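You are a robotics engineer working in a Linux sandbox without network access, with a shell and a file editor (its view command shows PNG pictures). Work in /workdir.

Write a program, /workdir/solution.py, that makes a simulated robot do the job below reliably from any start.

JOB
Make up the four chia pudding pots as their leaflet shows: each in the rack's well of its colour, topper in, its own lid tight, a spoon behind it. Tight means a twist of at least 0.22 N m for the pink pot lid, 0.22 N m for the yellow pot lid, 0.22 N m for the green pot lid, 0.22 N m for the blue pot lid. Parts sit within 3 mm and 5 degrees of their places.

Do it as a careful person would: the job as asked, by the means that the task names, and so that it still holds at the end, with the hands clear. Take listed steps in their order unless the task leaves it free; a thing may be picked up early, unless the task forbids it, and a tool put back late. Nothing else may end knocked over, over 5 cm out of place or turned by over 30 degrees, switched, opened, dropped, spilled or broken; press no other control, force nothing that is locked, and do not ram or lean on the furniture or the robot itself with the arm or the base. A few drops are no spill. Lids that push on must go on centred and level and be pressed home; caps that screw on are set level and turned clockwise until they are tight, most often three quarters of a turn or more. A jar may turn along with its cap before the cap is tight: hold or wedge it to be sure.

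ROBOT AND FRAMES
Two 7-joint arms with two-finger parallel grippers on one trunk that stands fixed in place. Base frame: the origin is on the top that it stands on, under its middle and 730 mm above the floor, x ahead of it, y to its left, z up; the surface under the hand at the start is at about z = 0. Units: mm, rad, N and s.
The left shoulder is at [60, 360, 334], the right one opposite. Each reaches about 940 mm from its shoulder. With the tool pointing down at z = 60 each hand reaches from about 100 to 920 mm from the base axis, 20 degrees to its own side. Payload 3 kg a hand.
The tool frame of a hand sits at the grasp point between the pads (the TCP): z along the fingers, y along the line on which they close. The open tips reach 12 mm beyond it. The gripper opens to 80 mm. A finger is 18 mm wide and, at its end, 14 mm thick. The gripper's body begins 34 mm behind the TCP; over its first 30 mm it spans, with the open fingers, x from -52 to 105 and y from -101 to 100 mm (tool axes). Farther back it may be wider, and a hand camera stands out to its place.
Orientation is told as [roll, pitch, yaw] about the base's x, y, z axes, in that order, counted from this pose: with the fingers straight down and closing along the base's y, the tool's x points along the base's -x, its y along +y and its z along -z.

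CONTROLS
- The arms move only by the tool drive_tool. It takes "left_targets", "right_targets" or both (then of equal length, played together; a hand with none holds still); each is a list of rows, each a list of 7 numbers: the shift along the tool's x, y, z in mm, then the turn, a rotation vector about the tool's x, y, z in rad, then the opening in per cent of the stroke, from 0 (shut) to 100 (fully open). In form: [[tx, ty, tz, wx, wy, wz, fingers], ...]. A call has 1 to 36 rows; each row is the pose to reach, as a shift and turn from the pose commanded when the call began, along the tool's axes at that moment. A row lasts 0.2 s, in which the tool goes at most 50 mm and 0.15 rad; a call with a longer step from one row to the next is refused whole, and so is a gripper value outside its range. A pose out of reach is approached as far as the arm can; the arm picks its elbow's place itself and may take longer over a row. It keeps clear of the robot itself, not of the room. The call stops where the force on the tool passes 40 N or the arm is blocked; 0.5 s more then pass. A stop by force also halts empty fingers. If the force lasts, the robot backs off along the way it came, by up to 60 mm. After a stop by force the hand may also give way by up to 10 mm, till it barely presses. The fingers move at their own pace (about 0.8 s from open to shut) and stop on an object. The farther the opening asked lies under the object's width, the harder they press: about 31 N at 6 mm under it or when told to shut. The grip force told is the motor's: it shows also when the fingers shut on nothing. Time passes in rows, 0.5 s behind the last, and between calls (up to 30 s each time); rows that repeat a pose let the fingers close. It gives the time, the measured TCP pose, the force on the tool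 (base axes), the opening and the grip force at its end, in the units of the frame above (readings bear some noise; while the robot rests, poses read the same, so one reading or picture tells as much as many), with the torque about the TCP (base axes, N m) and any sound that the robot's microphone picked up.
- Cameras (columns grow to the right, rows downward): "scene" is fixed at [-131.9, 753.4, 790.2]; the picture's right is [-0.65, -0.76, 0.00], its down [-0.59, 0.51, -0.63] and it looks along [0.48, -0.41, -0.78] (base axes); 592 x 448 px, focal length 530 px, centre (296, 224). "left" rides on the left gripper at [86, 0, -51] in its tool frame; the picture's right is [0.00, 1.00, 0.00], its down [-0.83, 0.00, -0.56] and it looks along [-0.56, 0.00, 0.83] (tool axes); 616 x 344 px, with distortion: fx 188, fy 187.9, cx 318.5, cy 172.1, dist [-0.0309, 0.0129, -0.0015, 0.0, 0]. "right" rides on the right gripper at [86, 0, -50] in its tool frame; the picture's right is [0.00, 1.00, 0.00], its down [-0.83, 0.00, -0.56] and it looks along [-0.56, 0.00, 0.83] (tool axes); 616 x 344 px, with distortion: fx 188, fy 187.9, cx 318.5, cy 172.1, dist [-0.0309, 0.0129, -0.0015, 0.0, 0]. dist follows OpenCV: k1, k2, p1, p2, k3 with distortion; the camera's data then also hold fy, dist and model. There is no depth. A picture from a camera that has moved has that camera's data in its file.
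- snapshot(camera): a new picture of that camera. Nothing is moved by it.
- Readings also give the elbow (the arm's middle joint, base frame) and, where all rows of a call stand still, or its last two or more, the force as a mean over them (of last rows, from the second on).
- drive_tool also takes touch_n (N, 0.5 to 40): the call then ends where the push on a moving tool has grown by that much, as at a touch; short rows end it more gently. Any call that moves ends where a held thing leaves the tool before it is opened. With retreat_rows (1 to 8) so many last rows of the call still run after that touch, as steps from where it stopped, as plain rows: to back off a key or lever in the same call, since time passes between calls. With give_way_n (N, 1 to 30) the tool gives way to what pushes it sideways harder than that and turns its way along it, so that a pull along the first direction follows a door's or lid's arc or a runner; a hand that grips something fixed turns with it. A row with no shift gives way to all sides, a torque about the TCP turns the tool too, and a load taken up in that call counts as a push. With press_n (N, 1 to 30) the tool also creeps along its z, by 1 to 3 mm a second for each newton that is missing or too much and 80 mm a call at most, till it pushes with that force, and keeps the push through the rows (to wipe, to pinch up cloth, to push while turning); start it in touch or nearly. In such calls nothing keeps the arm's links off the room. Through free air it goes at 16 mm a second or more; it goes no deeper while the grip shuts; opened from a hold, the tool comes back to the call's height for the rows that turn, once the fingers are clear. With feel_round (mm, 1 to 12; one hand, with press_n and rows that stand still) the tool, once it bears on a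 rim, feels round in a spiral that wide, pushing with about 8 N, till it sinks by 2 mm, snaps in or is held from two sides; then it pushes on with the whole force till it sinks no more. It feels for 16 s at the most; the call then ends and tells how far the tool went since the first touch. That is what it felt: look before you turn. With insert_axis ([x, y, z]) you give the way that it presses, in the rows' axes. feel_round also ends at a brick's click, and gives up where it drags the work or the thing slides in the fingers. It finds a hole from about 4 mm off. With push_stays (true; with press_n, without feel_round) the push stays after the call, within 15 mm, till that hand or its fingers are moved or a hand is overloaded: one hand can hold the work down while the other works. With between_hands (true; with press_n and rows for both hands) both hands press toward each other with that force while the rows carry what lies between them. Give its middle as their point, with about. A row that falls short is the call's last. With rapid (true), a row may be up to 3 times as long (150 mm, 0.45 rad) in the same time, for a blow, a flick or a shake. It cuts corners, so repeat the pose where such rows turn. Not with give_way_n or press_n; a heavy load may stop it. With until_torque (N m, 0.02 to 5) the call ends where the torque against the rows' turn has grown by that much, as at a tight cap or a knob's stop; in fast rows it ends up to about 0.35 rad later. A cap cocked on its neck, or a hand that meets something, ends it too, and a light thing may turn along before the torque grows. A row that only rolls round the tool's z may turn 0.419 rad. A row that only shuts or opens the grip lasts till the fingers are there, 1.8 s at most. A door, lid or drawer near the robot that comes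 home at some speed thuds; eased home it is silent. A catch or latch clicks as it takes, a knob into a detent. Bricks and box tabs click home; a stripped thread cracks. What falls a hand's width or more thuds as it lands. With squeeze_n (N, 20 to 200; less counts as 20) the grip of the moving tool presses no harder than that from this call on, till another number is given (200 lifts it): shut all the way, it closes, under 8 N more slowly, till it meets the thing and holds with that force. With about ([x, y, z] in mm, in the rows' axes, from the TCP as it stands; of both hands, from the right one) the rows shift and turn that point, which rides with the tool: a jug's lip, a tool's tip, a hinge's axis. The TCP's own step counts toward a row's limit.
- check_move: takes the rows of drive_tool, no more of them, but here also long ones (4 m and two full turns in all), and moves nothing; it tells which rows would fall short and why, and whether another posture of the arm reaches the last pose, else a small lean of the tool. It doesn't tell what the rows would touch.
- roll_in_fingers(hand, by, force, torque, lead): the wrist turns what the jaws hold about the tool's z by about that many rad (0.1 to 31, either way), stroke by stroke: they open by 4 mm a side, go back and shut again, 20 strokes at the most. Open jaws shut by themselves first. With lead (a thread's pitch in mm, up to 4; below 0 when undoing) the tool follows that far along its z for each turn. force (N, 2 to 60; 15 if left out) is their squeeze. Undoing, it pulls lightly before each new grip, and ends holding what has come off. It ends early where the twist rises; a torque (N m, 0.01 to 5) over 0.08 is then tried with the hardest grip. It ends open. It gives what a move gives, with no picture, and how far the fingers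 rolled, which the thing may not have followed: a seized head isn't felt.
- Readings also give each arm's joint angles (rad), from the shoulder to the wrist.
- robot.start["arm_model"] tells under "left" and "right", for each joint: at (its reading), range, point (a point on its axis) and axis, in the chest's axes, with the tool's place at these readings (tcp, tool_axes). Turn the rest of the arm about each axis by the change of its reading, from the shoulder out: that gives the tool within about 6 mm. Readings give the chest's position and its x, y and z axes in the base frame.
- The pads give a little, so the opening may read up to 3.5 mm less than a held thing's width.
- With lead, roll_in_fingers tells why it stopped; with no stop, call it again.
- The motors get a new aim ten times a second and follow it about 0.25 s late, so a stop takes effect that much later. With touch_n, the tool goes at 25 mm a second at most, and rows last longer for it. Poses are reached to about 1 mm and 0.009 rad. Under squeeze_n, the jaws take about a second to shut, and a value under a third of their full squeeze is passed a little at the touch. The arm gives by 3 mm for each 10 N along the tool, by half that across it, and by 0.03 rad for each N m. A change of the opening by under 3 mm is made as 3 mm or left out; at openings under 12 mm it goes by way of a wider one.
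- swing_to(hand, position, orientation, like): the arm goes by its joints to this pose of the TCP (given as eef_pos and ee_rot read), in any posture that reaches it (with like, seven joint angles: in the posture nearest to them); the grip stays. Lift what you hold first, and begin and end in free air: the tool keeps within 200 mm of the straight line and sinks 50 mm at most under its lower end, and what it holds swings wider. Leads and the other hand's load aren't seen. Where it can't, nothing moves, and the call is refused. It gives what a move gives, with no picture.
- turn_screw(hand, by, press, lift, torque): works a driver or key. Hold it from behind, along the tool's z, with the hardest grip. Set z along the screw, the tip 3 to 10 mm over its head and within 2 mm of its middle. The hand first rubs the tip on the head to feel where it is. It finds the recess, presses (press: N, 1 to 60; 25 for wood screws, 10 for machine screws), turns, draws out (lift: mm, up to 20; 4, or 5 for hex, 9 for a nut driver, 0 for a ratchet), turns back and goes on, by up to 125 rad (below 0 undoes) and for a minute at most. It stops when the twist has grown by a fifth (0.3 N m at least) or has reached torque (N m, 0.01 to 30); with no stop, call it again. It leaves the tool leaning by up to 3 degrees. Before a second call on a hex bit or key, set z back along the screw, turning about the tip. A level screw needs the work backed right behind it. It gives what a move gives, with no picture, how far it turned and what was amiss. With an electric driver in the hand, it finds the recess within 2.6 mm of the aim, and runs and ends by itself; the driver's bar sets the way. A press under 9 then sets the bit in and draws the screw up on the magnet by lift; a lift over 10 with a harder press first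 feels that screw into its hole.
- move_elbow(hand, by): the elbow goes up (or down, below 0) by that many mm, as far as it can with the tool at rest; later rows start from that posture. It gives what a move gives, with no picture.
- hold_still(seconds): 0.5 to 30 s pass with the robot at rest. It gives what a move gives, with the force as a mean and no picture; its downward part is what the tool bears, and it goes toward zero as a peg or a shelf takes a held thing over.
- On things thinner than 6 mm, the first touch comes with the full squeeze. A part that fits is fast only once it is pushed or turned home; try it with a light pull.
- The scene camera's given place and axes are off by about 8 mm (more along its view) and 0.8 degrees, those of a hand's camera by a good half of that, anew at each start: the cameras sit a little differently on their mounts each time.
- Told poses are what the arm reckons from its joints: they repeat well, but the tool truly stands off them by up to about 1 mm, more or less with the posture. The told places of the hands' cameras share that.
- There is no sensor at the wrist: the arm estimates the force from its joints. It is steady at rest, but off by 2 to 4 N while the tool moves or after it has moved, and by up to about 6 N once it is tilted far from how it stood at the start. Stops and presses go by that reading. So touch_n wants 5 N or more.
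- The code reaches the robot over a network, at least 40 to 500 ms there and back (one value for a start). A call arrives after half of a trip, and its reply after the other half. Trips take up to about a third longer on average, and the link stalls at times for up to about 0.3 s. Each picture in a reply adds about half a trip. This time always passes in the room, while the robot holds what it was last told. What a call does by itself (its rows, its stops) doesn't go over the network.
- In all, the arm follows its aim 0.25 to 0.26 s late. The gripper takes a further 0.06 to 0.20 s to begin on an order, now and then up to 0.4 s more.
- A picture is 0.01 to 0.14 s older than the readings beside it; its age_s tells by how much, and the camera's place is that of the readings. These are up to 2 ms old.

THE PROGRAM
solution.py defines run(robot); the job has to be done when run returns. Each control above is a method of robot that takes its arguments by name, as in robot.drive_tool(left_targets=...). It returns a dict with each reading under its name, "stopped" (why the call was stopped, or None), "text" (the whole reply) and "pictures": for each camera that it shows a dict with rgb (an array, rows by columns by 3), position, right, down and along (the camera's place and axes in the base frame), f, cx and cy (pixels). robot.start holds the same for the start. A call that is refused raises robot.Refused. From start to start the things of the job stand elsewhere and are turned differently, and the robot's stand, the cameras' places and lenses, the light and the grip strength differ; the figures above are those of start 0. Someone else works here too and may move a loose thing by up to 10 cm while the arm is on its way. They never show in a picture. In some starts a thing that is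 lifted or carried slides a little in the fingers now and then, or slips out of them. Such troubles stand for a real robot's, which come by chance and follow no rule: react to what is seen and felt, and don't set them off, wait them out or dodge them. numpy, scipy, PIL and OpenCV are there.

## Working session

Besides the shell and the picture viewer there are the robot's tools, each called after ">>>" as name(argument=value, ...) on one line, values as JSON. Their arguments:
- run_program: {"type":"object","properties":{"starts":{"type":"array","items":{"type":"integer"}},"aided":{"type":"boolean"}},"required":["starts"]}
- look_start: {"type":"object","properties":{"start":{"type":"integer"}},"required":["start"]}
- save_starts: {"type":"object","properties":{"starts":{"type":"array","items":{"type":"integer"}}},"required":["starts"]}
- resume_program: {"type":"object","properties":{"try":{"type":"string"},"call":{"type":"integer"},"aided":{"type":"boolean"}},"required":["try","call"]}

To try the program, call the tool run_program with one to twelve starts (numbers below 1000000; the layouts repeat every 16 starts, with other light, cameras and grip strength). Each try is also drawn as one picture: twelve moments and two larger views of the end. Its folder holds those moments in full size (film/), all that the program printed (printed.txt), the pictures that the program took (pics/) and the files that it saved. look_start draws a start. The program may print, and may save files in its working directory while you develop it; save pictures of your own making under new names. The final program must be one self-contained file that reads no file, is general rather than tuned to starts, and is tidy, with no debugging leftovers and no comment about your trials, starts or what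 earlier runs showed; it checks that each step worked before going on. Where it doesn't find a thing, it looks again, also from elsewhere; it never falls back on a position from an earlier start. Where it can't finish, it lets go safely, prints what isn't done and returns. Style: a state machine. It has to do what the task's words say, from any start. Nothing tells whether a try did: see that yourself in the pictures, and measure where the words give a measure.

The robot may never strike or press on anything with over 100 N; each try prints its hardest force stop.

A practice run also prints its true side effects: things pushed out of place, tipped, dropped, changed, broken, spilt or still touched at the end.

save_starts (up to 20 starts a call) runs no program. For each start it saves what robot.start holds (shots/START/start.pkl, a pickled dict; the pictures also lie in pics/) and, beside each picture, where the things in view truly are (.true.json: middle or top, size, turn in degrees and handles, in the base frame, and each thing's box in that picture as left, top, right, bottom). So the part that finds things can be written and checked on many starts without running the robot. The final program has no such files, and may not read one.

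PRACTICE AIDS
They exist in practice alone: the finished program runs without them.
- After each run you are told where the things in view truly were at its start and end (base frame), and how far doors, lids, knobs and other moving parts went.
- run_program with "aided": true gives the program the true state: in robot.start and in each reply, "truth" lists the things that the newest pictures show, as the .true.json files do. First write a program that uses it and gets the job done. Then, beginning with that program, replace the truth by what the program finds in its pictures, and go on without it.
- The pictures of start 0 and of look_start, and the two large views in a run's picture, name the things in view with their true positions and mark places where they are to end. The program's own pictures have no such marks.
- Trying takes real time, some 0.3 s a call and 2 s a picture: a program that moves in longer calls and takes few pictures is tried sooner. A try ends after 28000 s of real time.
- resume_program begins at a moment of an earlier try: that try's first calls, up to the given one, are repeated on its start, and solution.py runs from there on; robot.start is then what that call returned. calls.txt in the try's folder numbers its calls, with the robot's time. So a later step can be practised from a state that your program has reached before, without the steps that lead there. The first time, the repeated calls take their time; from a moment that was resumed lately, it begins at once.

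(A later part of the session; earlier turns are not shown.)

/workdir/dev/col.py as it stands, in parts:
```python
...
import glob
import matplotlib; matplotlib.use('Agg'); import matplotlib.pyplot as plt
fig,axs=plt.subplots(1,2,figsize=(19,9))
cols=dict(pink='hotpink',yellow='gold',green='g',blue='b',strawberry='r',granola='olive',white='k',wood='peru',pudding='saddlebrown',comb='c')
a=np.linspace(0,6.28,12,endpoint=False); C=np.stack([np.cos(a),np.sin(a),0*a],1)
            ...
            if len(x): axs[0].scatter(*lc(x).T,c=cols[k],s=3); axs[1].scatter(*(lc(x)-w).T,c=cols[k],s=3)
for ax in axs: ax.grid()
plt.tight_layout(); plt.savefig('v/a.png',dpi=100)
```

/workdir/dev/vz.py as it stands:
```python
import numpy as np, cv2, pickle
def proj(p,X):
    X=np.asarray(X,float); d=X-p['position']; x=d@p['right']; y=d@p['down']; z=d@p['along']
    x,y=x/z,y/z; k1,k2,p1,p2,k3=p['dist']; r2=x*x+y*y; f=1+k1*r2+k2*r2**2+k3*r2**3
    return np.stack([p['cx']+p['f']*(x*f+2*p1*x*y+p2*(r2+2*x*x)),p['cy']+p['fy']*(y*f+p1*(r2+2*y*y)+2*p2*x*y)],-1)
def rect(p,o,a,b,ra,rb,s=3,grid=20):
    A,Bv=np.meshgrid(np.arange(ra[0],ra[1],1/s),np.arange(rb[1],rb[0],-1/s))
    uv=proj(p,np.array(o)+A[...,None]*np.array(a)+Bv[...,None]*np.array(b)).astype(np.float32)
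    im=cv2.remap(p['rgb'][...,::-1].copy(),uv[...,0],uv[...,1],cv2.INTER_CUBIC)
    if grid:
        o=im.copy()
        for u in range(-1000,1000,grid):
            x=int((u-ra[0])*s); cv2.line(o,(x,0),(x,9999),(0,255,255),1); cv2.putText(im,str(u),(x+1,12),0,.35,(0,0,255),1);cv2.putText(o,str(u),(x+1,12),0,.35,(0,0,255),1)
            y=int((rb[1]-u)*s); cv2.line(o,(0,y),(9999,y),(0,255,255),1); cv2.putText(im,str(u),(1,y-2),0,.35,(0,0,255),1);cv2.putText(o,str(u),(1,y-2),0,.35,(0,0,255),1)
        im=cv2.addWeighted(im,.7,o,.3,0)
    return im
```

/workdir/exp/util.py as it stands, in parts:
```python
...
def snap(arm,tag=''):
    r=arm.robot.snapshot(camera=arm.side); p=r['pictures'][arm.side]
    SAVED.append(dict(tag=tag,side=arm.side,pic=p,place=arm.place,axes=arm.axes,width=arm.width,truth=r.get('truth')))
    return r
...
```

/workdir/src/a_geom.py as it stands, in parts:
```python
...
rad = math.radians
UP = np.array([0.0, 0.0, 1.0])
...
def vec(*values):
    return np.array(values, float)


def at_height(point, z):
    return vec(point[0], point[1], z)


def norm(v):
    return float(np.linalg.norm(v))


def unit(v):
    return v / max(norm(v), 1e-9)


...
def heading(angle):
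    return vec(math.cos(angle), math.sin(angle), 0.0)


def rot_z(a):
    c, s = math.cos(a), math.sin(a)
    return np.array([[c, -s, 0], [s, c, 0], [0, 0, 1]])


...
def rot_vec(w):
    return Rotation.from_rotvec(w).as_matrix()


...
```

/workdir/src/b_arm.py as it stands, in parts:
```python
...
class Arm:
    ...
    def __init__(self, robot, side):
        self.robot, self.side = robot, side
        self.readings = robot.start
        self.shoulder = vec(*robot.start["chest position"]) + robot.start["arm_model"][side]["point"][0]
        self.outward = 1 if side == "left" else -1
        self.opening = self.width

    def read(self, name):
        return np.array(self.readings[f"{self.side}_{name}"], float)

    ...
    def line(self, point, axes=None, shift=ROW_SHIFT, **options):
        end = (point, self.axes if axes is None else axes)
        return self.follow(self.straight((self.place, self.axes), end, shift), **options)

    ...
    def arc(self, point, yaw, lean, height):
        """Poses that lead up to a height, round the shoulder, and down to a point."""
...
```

View /workdir/v/a.png

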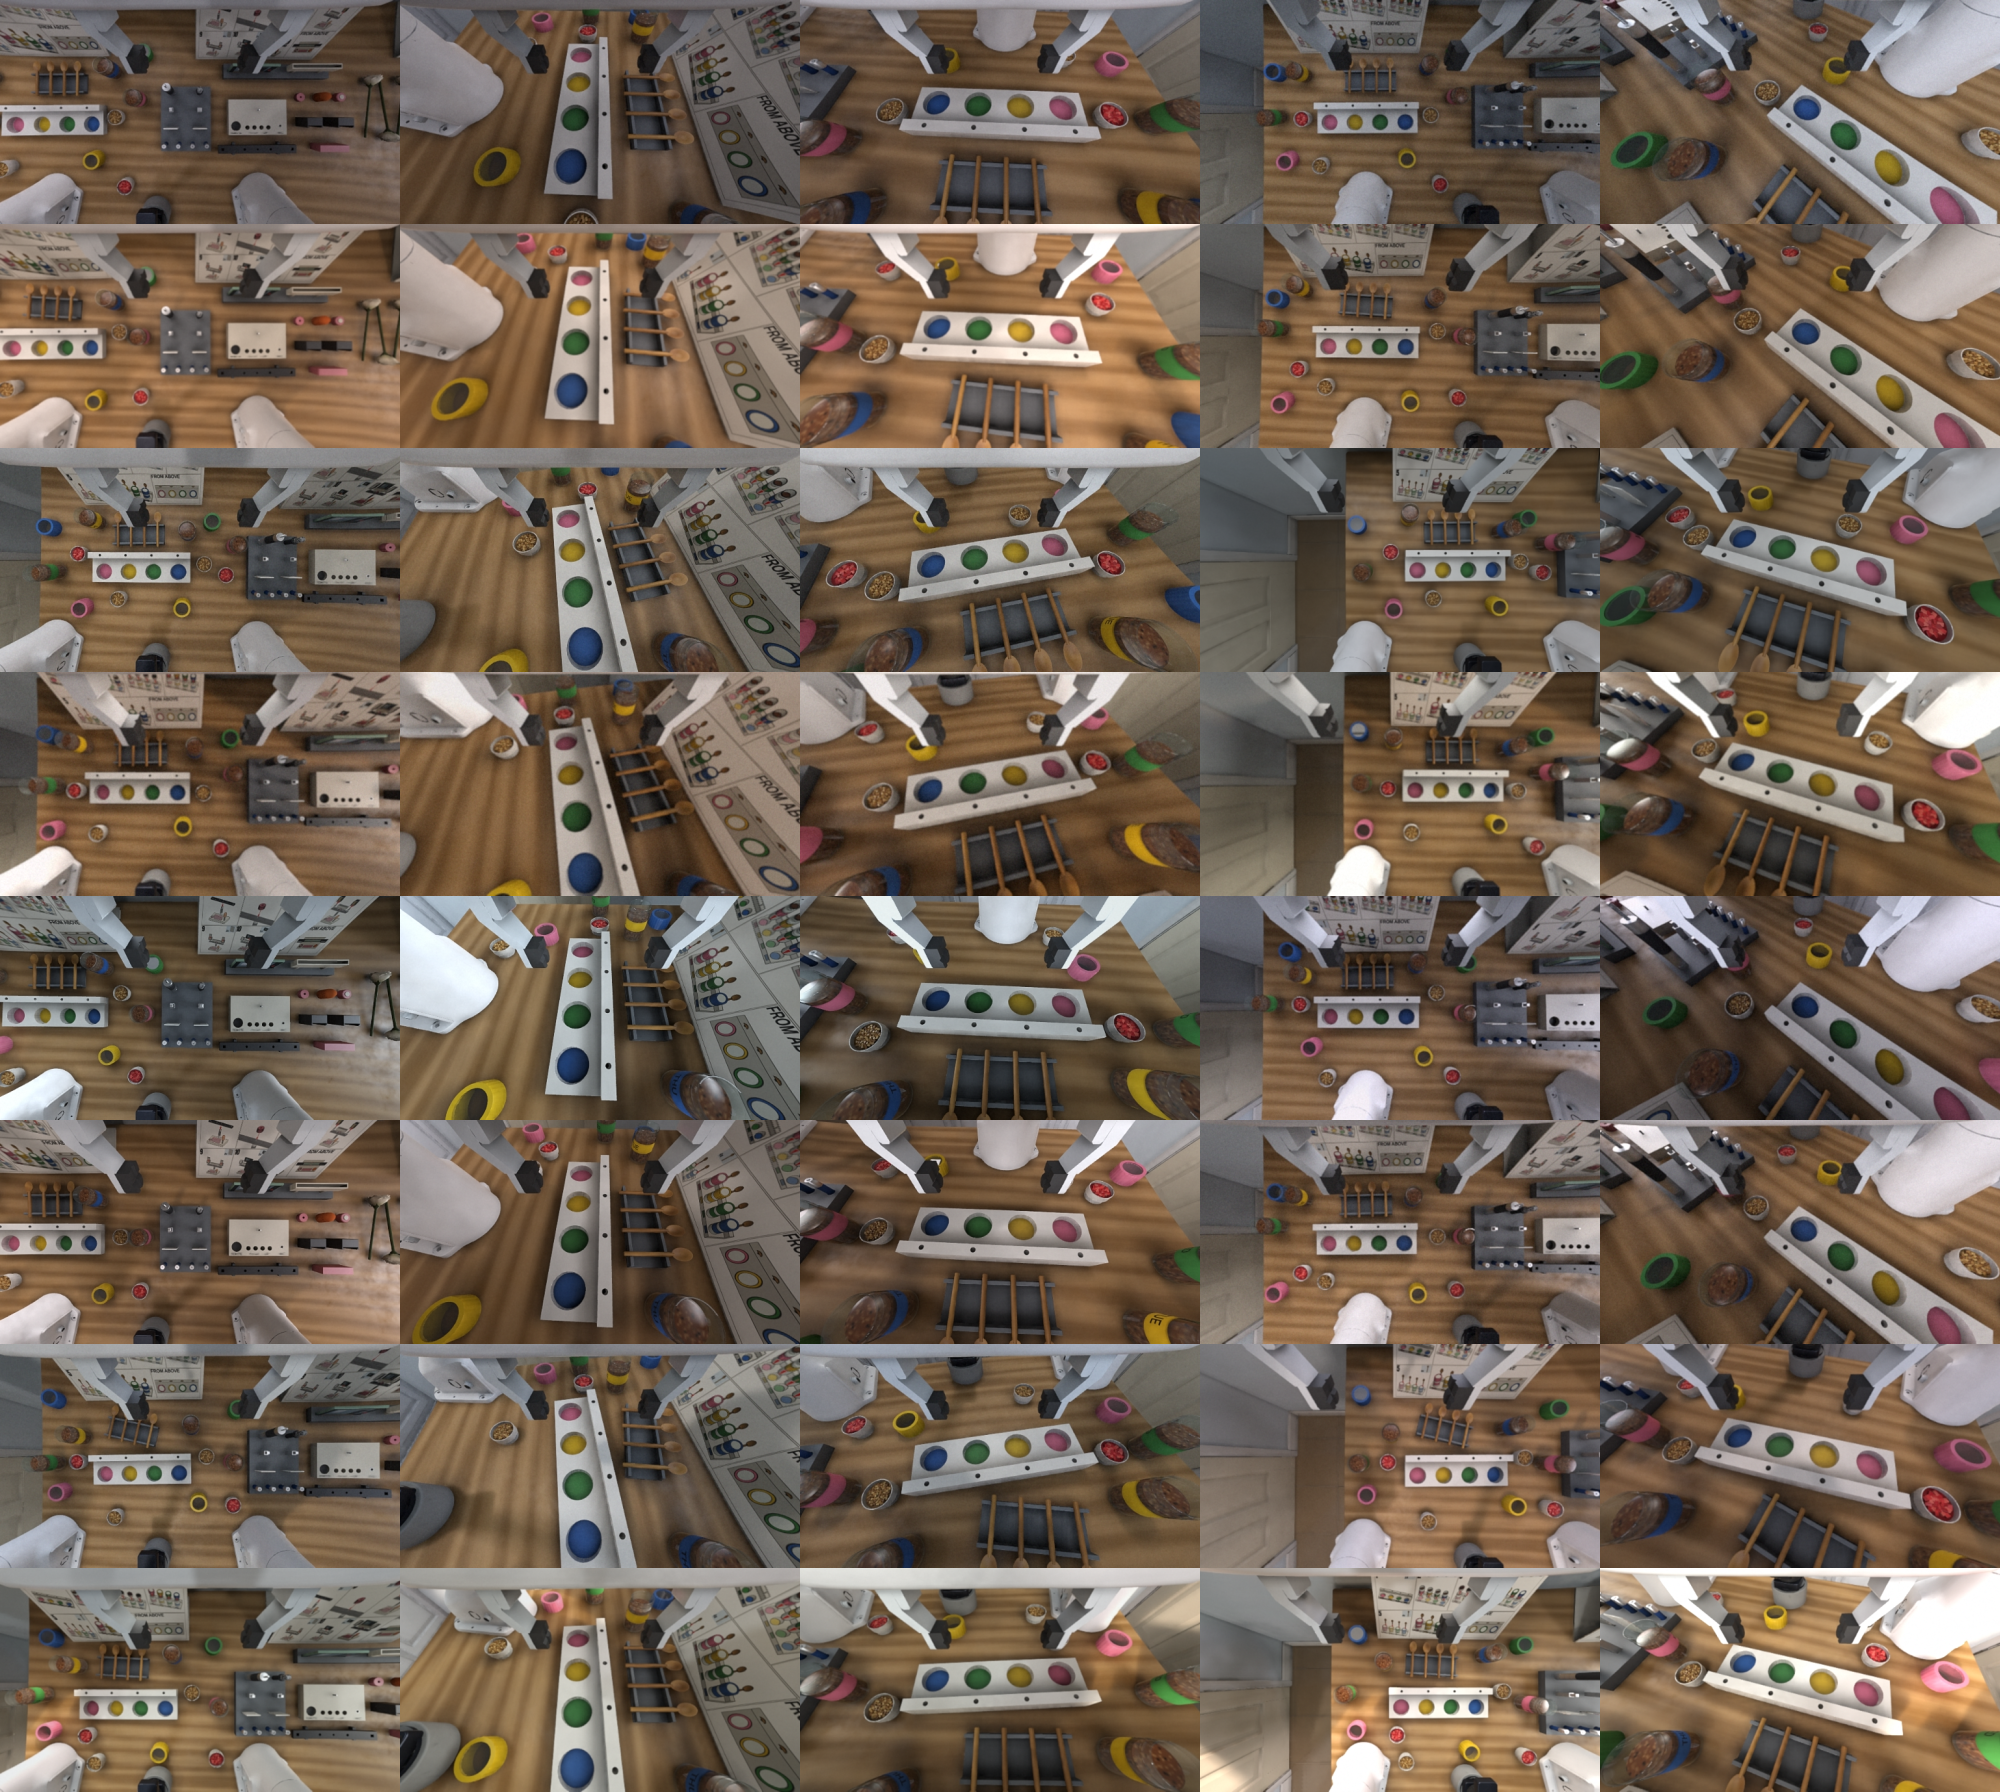

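```bash
cd /workdir; python3 - <<'E'
s=open('dev/col.py').read()
s=s.replace("import matplotlib; matplotlib.use('Agg'); import matplotlib.pyplot as plt\nfig,axs=plt.subplots(1,2,figsize=(19,9))\n","""
class Ax:
    def __init__(s):
        s.im=np.full((750,700,3),255,np.uint8)
        for v in np.arange(-2,2.01,.2):
            x,y=s.px(v,v); g=(150,)*3 if abs(v)<.01 else (225,)*3
            cv2.line(s.im,(x,0),(x,999),g); cv2.line(s.im,(0,y),(999,y),g); cv2.putText(s.im,'%.1f'%v,(x,10),0,.35,(0,0,0)); cv2.putText(s.im,'%.1f'%v,(0,y),0,.35,(0,0,0))
    def px(s,x,y): return int(300+x*270),int(250-y*270)
    def scatter(s,x,y,c,s_=0,**k):
        for a,b in zip(x,y): cv2.circle(s.im,s.px(a,b),1,c,-1)
axs=[Ax(),Ax()]
""").replace(",s=3","")
s=s.replace("cols=dict(pink='hotpink',yellow='gold',green='g',blue='b',strawberry='r',granola='olive',white='k',wood='peru',pudding='saddlebrown',comb='c')","cols=dict(pink=(200,100,255),yellow=(0,215,255),green=(0,160,0),blue=(255,0,0),strawberry=(0,0,255),granola=(0,128,128),white=(0,0,0),wood=(60,130,220),pudding=(20,50,100),comb=(255,255,0))")
s=s[:s.index('for ax in axs: ax.grid')]+"cv2.imwrite('v/a.png',np.hstack([a.im for a in axs]))\n"
open('dev/col.py','w').write(s)
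E
python3 dev/col.py
```

```text
1052 right [178. 167. 159.] [ 0.06 -0.05] [100.  73.  46.]
1052 right [182. 172. 162.] [ 0.05 -0.05] [106.  77.  50.]
1052 right [181. 170. 161.] [ 0.06 -0.05] [100.  72.  48.]
1052 right [173. 163. 154.] [ 0.06 -0.05] [92. 65. 42.]
1052 right [179. 169. 160.] [ 0.06 -0.05] [92. 67. 42.]
1052 left [209. 203. 192.] [ 0.03 -0.05] [124.  99.  75.]
1052 left [198. 190. 180.] [ 0.04 -0.06] [110.  83.  55.]
1052 left [178. 170. 159.] [ 0.04 -0.06] [89. 67. 46.]
1052 left [202. 196. 184.] [ 0.04 -0.06] [106.  79.  51.]
1052 left [185. 178. 167.] [ 0.03 -0.06] [95. 71. 45.]
1069 right [165. 172. 175.] [-0.04  0.01] [90. 72. 49.]
1069 right [156. 163. 166.] [-0.04  0.01] [86. 69. 48.]
1069 right [171. 178. 181.] [-0.04  0.01] [84. 68. 48.]
1069 right [175. 183. 186.] [-0.04  0.01] [89. 71. 49.]
1069 right [152. 160. 163.] [-0.05  0.02] [75. 60. 42.]
1069 left [164. 161. 169.] [0.02 0.05] [92. 71. 53.]
1069 left [155. 153. 159.] [0.02 0.04] [86. 65. 47.]
1069 left [139. 136. 143.] [0.02 0.05] [68. 51. 38.]
1069 left [159. 155. 162.] [0.02 0.04] [81. 61. 44.]
1069 left [181. 178. 186.] [0.02 0.04] [82. 61. 44.]
```

View /workdir/v/a.png

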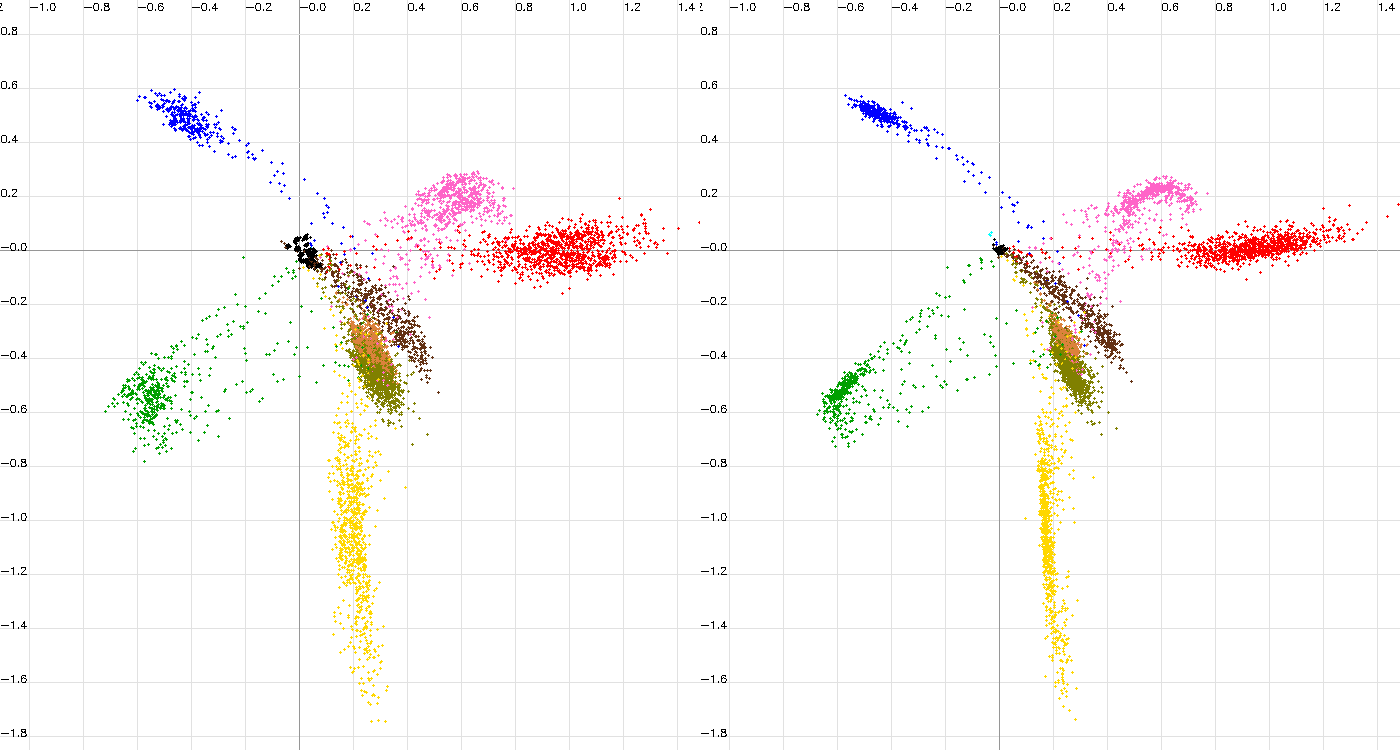

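```bash
cd /workdir; cat > src/c_sight.py <<'E'

# ---------------------------------------------------------------------------------------------
# Pictures
# ---------------------------------------------------------------------------------------------

# Hue ranges (degrees) and least strengths of the colours, in the plane of log(R/G) and log(B/G).
HUES = {"pink": (11, 50, 0.22), "yellow": (-100, -71, 0.55), "green": (-170, -110, 0.25),
        "blue": (105, 160, 0.25), "red": (-14, 11, 0.45), "brown": (-70, -30, 0.17)}


def ramp(value, middle, width):
    return np.clip((value - middle) / width + 0.5, 0, 1)


def look_up(image, pixels):
    """The image's values at pixels (an array of any shape, by 2), interpolated."""
    flat = pixels.reshape(-1, 2).astype(np.float32)
    padded = np.zeros((len(flat) // 512 + 1, 512, 2), np.float32)
    padded.reshape(-1, 2)[:len(flat)] = flat
    values = cv2.remap(image, padded, None, cv2.INTER_LINEAR, borderMode=cv2.BORDER_REPLICATE)
    return values.reshape(-1, *image.shape[2:])[:len(flat)].reshape(pixels.shape[:-1] + image.shape[2:])


def told_pose(data):
    return vec(*data["position"]), np.array([data["right"], data["down"], data["along"]], float).T


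class Camera:
    """A hand's camera: its told seat on the tool, the error of that seat, and its colour cast."""

    def __init__(self, arm):
        self.arm = arm
        place, axes = told_pose(arm.robot.start["pictures"][arm.side])
        self.seat = arm.axes.T @ (place - arm.place), arm.axes.T @ axes
        self.error = np.zeros(6)
        self.cast = np.zeros(2)

    def snap(self):
        data = self.arm.robot.snapshot(camera=self.arm.side)["pictures"][self.arm.side]
        return Picture(self, data, self.arm.width)


class Picture:
    def __init__(self, camera, data, opening):
        self.camera, self.opening = camera, opening
        self.told_place, self.told_axes = told_pose(data)
        self.tool_axes = self.told_axes @ camera.seat[1].T
        self.tool_place = self.told_place - self.tool_axes @ camera.seat[0]
        self.focal = vec(data["f"], data.get("fy", data["f"]))
        self.centre = vec(data["cx"], data["cy"])
        self.distortion = vec(*data.get("dist", np.zeros(5)))
        self.rgb = cv2.GaussianBlur(np.asarray(data["rgb"], np.float32), (0, 0), 0.6)
        self.shades = {}
        self.clear = self.not_the_hand()

    @property
    def eye(self):
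        return self.told_place + self.told_axes @ self.camera.error[:3]

    def project(self, points, error=None):
        """Pixels of points; those behind the camera or far to its side land outside the picture."""
        error = self.camera.error if error is None else error
        local = (points - self.told_place - self.told_axes @ error[:3]) @ (self.told_axes @ rot_vec(error[3:]))
        depth = np.maximum(local[..., 2], np.hypot(local[..., 0], local[..., 1]) / 2.6 + 1e-6)
        x, y = local[..., 0] / depth, local[..., 1] / depth
        k1, k2, p1, p2, k3 = self.distortion
        r2 = x * x + y * y
        gain = 1 + r2 * (k1 + r2 * (k2 + r2 * k3))
        return self.centre + self.focal * np.stack([x * gain + 2 * p1 * x * y + p2 * (r2 + 2 * x * x),
                                                    y * gain + p1 * (r2 + 2 * y * y) + 2 * p2 * x * y], -1)

    def not_the_hand(self):
        clear = np.zeros(self.rgb.shape[:2], np.float32)
        clear[3:-24, 3:-3] = 1
        for side in (-1, 1):
            for joint in FINGER_PARTS:
                corners = np.array([(x, side * (self.opening / 2 + y), z) for x in (-12, 12) for y, z in joint])
                pixels = self.project(self.tool_place + corners @ self.tool_axes.T)
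                hull = cv2.convexHull(pixels.round().astype(np.int32))
                cv2.fillConvexPoly(clear, hull, 0)
                cv2.polylines(clear, [hull], True, 0, 5 if self.camera.error.any() else 25)
        return clear

    def chroma(self):
        if "chroma" not in self.shades:
            logs = np.log(self.rgb + 4)
            self.shades["chroma"] = logs[..., [0, 2]] - logs[..., [1]] - self.camera.cast.astype(np.float32)
        return self.shades["chroma"]

    def shade(self, name):
        """A map, from 0 to 1, of how well each pixel shows a colour."""
        if name not in self.shades:
            red, blue = np.moveaxis(self.chroma(), -1, 0)
            strength = np.hypot(red, blue)
            if name == "grey":
                shade = 1 - ramp(strength, 0.2, 0.2)
            else:
                low, high, least = HUES[name]
                hue = np.degrees(np.arctan2(blue, red))
                shade = ramp(hue, low, 6) * ramp(-hue, -high, 6) * ramp(strength, least, 0.12)
            self.shades[name] = shade.astype(np.float32)
        return self.shades[name]

    def edges_near(self, pixels, normals, cue, reach):
        """Along each normal, the way to the edge at which the cue ends, and whether there is one."""
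        step, side = 0.5, 4
        ways = np.arange(-reach - step * side, reach + step * (side + 0.5), step)
        probes = pixels[:, None] + normals[:, None] * ways[None, :, None]
        colours = look_up(self.rgb, probes)
        inner, here, outer = slice(None, -2 * side), slice(side, -side), slice(2 * side, None)
        if cue == "white":
            level = colours.min(-1)
            slope = np.maximum(-np.gradient(level, step, axis=1), 0)[:, here]
            gate = ramp(slope / (level.max(1, keepdims=True) + 10), 0.04, 0.04)
            gate *= look_up(self.shade("grey"), probes)[:, 2:-2 * side + 2] * 0.7 + 0.3
        else:
            slope = np.linalg.norm(np.gradient(colours, step, axis=1), axis=-1)[:, here]
            shade = look_up(self.shade(cue), probes)
            gate = np.maximum(shade[:, inner] - shade[:, outer], 0)
        peaks = np.zeros_like(slope)
        peaks[:, 1:-1] = (slope[:, 1:-1] >= slope[:, :-2]) & (slope[:, 1:-1] > slope[:, 2:])
        merit = peaks * gate * np.sqrt(slope) * (1 - 0.5 * (ways[here] / reach) ** 2)
        rows, best = np.arange(len(pixels)), np.clip(merit.argmax(1), 1, merit.shape[1] - 2)
        before, top, after = slope[rows, best - 1], slope[rows, best], slope[rows, best + 1]
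        fine = np.clip((after - before) / (2 * (2 * top - before - after) + 1e-6), -0.5, 0.5)
        return ways[here][best] + step * fine, (merit[rows, best] > 0) & (gate[rows, best] > 0.25)


# ---------------------------------------------------------------------------------------------
# Fitting shapes to pictures
# ---------------------------------------------------------------------------------------------

@dataclass
class Edge:
    """Points of an outline, the way it runs, the side on which its cue is seen, and that cue."""
    points: np.ndarray
    along: np.ndarray
    inward: np.ndarray
    cue: str

    def where(self, keep):
        return Edge(self.points[keep], self.along[keep], self.inward[keep], self.cue)


@dataclass
class Fit:
    place: np.ndarray
    axes: np.ndarray
    support: float
    count: int
    camera_error: np.ndarray

    @property
    def yaw(self):
        return math.atan2(self.axes[1, 0], self.axes[0, 0])

    @property
    def tilt(self):
        return math.acos(np.clip(self.axes[2, 2], -1, 1))


def trace(outline, picture, place, axes, error, reach):
    """Find a shape's outline near where it is expected: points, pixels found, normals, number sought."""
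    points, found, normals, sought = [np.zeros((0, 3))], [np.zeros((0, 2))], [np.zeros((0, 2))], 0
    for edge in outline(axes.T @ (picture.eye - place)):
        pixels, ahead, inside = (picture.project(place + (edge.points + shift) @ axes.T, error)
                                 for shift in (0, 0.2 * edge.along, 0.2 * edge.inward))
        normal = (ahead - pixels)[:, ::-1] * (1, -1)
        normal /= np.linalg.norm(normal, axis=1, keepdims=True) + 1e-9
        normal *= np.where((normal * (inside - pixels)).sum(1, keepdims=True) > 0, -1, 1)
        seen = look_up(picture.clear, pixels) > 0.5
        if seen.any():
            way, good = picture.edges_near(pixels[seen], normal[seen], edge.cue, reach)
            points.append(edge.points[seen][good])
            found.append((pixels[seen] + way[:, None] * normal[seen])[good])
            normals.append(normal[seen][good])
            sought += seen.sum()
    return np.vstack(points), np.vstack(found), np.vstack(normals), sought


def fit_shape(outline, pictures, place, axes, spread, reaches=(6, 4, 2.5, 2), calibrate=False):
    """Fit a shape's pose, and on request the camera's error, to the edges in some pictures.

    spread tells how far the shape may be from the guess: x, y, z, then its turns about these.
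    """
    sigmas = np.concatenate([spread, vec(6, 6, 6, 0.012, 0.012, 0.012) * calibrate])
    free = np.flatnonzero(sigmas)

    def state(values, picture):
        change = values * sigmas
        return place + change[:3], rot_vec(change[3:6]) @ axes, picture.camera.error + change[6:]

    def misses(values):
        parts = []
        for picture, (points, found, normals, _) in zip(pictures, traces):
            at, turned, error = state(values, picture)
            parts.append(((picture.project(at + points @ turned.T, error) - found) * normals).sum(1))
        return np.concatenate(parts)

    values = np.zeros(12)
    for reach in reaches:
        traces = [trace(outline, picture, *state(values, picture), reach) for picture in pictures]
        for scale in (reach / 3, reach / 4, reach / 5):
            miss = misses(values)
            slopes = np.array([(misses(values + 1e-3 * np.eye(12)[k]) - miss) / 1e-3 for k in free])
            weighted = slopes / (1 + (miss / scale) ** 2)
            values[free] -= np.linalg.solve(weighted @ slopes.T + np.eye(len(free)), weighted @ miss + values[free])
    close = int((np.abs(misses(values)) < 0.8).sum())
    at, turned, error = state(values, pictures[-1])
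    return Fit(at, turned, close / max(sum(t[3] for t in traces), 1), close, error)

E
cat > src/d_shapes.py <<'E'

# ---------------------------------------------------------------------------------------------
# The things of the job. A shape's origin is the middle of its foot.
# ---------------------------------------------------------------------------------------------

COLOURS = ("pink", "yellow", "green", "blue")
TOPPING = {"pink": "red", "yellow": "brown", "green": "red", "blue": "brown"}

RACK_DEPTH, RACK_LENGTH, DECK_TOP, RAIL_TOP, RAIL_FRONT = 102.0, 340.0, 22.0, 40.0, 31.0
WELL_X, WELL_PITCH, WELL_RADIUS, WELL_FLOOR = -15.0, 86.0, 28.5, 6.0
HOLE_X, HOLE_RADIUS = 41.0, 4.3
POT_RADIUS, POT_HEIGHT, BAND_FOOT, BAND_TOP = 27.0, 78.0, 30.0, 50.0
TOPPER_RADIUS, TOPPER_WALL, TOPPER_HEIGHT = 25.5, 1.5, 26.0
LID_RADIUS, LID_HEIGHT, LID_TOP_RADIUS, LID_WINDOW = 29.3, 28.0, 29.0, 22.0


def well_at(colour):
    return vec(WELL_X, WELL_PITCH * (1.5 - COLOURS.index(colour)), WELL_FLOOR)


def hole_at(colour):
    return vec(HOLE_X, well_at(colour)[1], RAIL_TOP)


def spokes(count):
    angles = (np.arange(count) + 0.5) * math.tau / count
    return np.stack([np.cos(angles), np.sin(angles), np.zeros(count)], -1)


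def circle(centre, radius, inward, cue, count=72):
    """A level circle whose cue lies 'inside', 'outside', 'above' or 'below' it."""
    out = spokes(count)
    sides = {"inside": -out, "outside": out, "above": out * 0 + UP, "below": out * 0 - UP}
    return Edge(centre + radius * out, np.cross(UP, out), sides[inward], cue)


def segment(start, end, inward, cue, spacing=3.0):
    count = max(2, int(norm(end - start) / spacing))
    points = start + np.linspace(0.06, 0.94, count)[:, None] * (end - start)
    return Edge(points, np.tile(unit(end - start), (count, 1)), np.tile(inward, (count, 1)), cue)


def facing(edge, eye):
    """For a circle about the z axis: the cosine at which the wall under each point faces the eye."""
    sight = (eye - edge.points)[:, :2]
    out = edge.points[:, :2] / np.linalg.norm(edge.points[:, :2], axis=1, keepdims=True)
    return (sight * out).sum(1) / np.linalg.norm(sight, axis=1)


def flanks(radius, foot, top, eye, cue):
    """The two lines that bound an upright cylinder, as the eye sees it."""
    away = norm(eye[:2])
    if away < radius + 0.25 * abs(eye[2] - top):
        return []
    outs = [heading(math.atan2(eye[1], eye[0]) + side * math.acos(radius / away)) for side in (-1, 1)]
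    return [segment(radius * out + foot * UP, radius * out + top * UP, -out, cue, 1.5) for out in outs]


def pot_outline(colour):
    def outline(eye):
        arcs = [circle(BAND_FOOT * UP, POT_RADIUS, "above", colour), circle(BAND_TOP * UP, POT_RADIUS, "below", colour)]
        return [arc.where(facing(arc, eye) > 0.25) for arc in arcs] + flanks(POT_RADIUS, BAND_FOOT, BAND_TOP, eye, colour)
    return outline


def topper_outline(eye):
    return [circle(TOPPER_HEIGHT * UP, TOPPER_RADIUS - TOPPER_WALL, "outside", "white"),
            circle(TOPPER_HEIGHT * UP, TOPPER_RADIUS, "inside", "white")]


def lid_outline(colour):
    def outline(eye):
        foot = circle(0 * UP, LID_RADIUS, "above", colour)
        top = circle(LID_HEIGHT * UP, LID_TOP_RADIUS, "inside", colour)
        return [foot.where(facing(foot, eye) > 0.15), top.where(facing(top, eye) < -0.1),
                circle(LID_HEIGHT * UP, LID_WINDOW, "outside", colour, 48),
                *flanks(LID_RADIUS, 0, LID_HEIGHT - 2, eye, colour)]
    return outline


def block_outline(front, back, half_length, top, eye, cue, sides="fblr"):
    """A block's outline against the table: the foot of each side in view, else its top edge."""
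    edges = []
    walls = {"f": (vec(front, -half_length, 0), vec(front, half_length, 0), vec(-1, 0, 0)),
             "b": (vec(back, -half_length, 0), vec(back, half_length, 0), vec(1, 0, 0)),
             "l": (vec(front, half_length, 0), vec(back, half_length, 0), vec(0, 1, 0)),
             "r": (vec(front, -half_length, 0), vec(back, -half_length, 0), vec(0, -1, 0))}
    for start, end, out in (walls[side] for side in sides):
        beyond = (eye - start) @ out / max(eye[2], 1)
        if beyond > 0.25:
            edges.append(segment(start, end, UP, cue, 5))
        elif beyond < -0.02:
            edges.append(segment(start + top * UP, end + top * UP, -out, cue, 5))
    return edges


def rack_outline(empty_wells):
    def outline(eye):
        edges = block_outline(-RACK_DEPTH / 2, RAIL_FRONT, RACK_LENGTH / 2, DECK_TOP, eye, "white", "flr")
        edges += block_outline(RAIL_FRONT, RACK_DEPTH / 2, RACK_LENGTH / 2, RAIL_TOP, eye, "white", "blr")
        edges += [circle(hole_at(colour), HOLE_RADIUS, "outside", "white", 16) for colour in COLOURS]
        for colour in empty_wells:
            middle = well_at(colour)
            for z, other in ((DECK_TOP, WELL_FLOOR), (WELL_FLOOR, DECK_TOP)):
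                ring = circle(at_height(middle, z), WELL_RADIUS, "inside", colour, 48)
                passing = ring.points + (eye - ring.points) * (other - z) / (eye[2] - z)
                edges.append(ring.where(np.linalg.norm((passing - middle)[:, :2], axis=1) < WELL_RADIUS - 1.5))
        return edges
    return outline

E
cat >> src/b_arm.py <<'E'

# A finger in two parts, as corners (outward from the pad's face, along the tool's z).
FINGER_PARTS = (((0, 13), (15, 13), (0, -10), (15, -10)), ((3, -8), (16, -6), (28, -21), (28, -37), (12, -37)))
E
cat > dev/data.py <<'E'
import sys,glob,pickle,importlib,types,os
import numpy as np, cv2
src=''.join(open(f).read() for f in sorted(glob.glob('/workdir/src/*.py')))
exec(compile(src,'sol','exec'))
class FakeCam:
    def __init__(s,rec):
        place,axes=told_pose(rec['pic']); s.seat=rec['axes'].T@(place-rec['place']),rec['axes'].T@axes
        s.error=np.zeros(6); s.cast=np.zeros(2)
def load(d):
    S=pickle.load(open(d+'/saved.pkl','rb')); cams={}; P=[]
    for r in S:
        c=cams.setdefault(r['side'],FakeCam(r)); p=Picture(c,r['pic'],r['width']); p.tag=r['tag']; p.side=r['side']; p.truth=r['truth']; p.raw=r['pic']['rgb']; P.append(p)
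    return cams,P
def alltruth(P):
    T={}
    for p in P:
        for t in p.truth: T[(t['name'],)+tuple(int(round(v/8)) for v in t['centre'][:2])]=t
    out=[]
    for t in T.values():
        if not any(o['name']==t['name'] and np.hypot(*(np.array(o['centre'])-t['centre'])[:2])<8 for o in out): out.append(t)
    return out
def draw(p,outline,f,box=None,z=3,reach=2):
    pts,found,nrm,n=trace(outline,p,f.place,f.axes,p.camera.error,reach)
    E=np.vstack([p.project(f.place+e.points@f.axes.T) for e in outline(f.axes.T@(p.eye-f.place))])
    if box is None:
        c=(E.min(0)+E.max(0))/2; h=(E.max(0)-E.min(0)).max()/2+8; box=(c[0]-h,c[1]-h,2*h,2*h); z=z/(2*h)
    M=np.array([[z,0,-box[0]*z],[0,z,-box[1]*z]])
    im=cv2.warpAffine(p.raw[...,::-1].copy(),M,(int(round(box[2]*z)),int(round(box[3]*z))),flags=cv2.INTER_CUBIC)
    im=(255*(im/255.)**.75).astype(np.uint8)
    for A,col in ((E,(0,0,255)),(found,(0,255,255))):
        for q in A: cv2.circle(im,tuple(int(v) for v in np.clip((M@[*q,1])*16,-1e5,1e5)),16,col,-1,cv2.LINE_AA,4)
    return im[::-1,::-1].copy()
def grid(ims,cols,out='/workdir/v/a.png'):
    ims=list(ims)
    while len(ims)%cols: ims.append(np.zeros_like(ims[0]))
    cv2.imwrite(out,np.vstack([np.hstack(ims[i:i+cols]) for i in range(0,len(ims),cols)]))
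E
cat > dev/t_rack.py <<'E'
exec(open('/workdir/dev/data.py').read())
import time
ims=[]
for d in sorted(glob.glob('runs/016_*')):
    cams,P=load(d); T=alltruth(P); rk=[t for t in T if 'rack' in t['name']][0]
    for side in cams:
        ps=[p for p in P if p.side==side]; t0=time.time()
        f=fit_shape(rack_outline(COLOURS),ps,at_height(rk['centre'],0),rot_z(rad(rk['yaw']+90)),vec(8,8,0,0,0,.03),(10,8,6,4,3,2,2),True)
        cams[side].error=f.camera_error
        s=''
        for p in ps:
            g=fit_shape(rack_outline(COLOURS),[p],f.place,f.axes,vec(3,3,3,0,0,.02),(3,2)); s+=' %s'%np.round(g.place-f.place,1)
        print(d[-4:],side[0],np.round(f.place-at_height(rk['centre'],0),1),round(math.degrees(f.yaw),2),'sup %.2f'%f.support,np.round(f.camera_error[:3],1),np.round(np.degrees(f.camera_error[3:]),2),'%.1fs'%(time.time()-t0),s)
        if len(ims)<4: ims+=[draw(ps[3],rack_outline(COLOURS),f,(150,0,320,320),3),draw(ps[4],rack_outline(COLOURS),f,(150,0,320,320),3)]
grid(ims,2)
E
python3 dev/t_rack.py
```

```text
1001 r [0.8 0.1 0. ] 0.04 sup 0.84 [ 0.5 -2.  -8.3] [-0.43 -0.11  0.26] 0.8s  [-0.  -0.4  0.3] [-0.1  0.6 -0.8] [ 0.3  0.  -0.6] [0.1 0.  0.4] [-0.2 -0.2 -0.3]Traceback (most recent call last):
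  File "/workdir/dev/t_rack.py", line 14, in <module>
    if len(ims)<4: ims+=[draw(ps[3],rack_outline(COLOURS),f,(150,0,320,320),3),draw(ps[4],rack_outline(COLOURS),f,(150,0,320,320),3)]
                         ~~~~^^^^^^^^^^^^^^^^^^^^^^^^^^^^^^^^^^^^^^^^^^^^^^^^^
  File "<string>", line 28, in draw
cv2.error: OpenCV(4.12.0) /io/opencv/modules/imgproc/src/imgwarp.cpp:2729: error: (-215:Assertion failed) (M0.type() == CV_32F || M0.type() == CV_64F) && M0.rows == 2 && M0.cols == 3 in function 'warpAffine'
```

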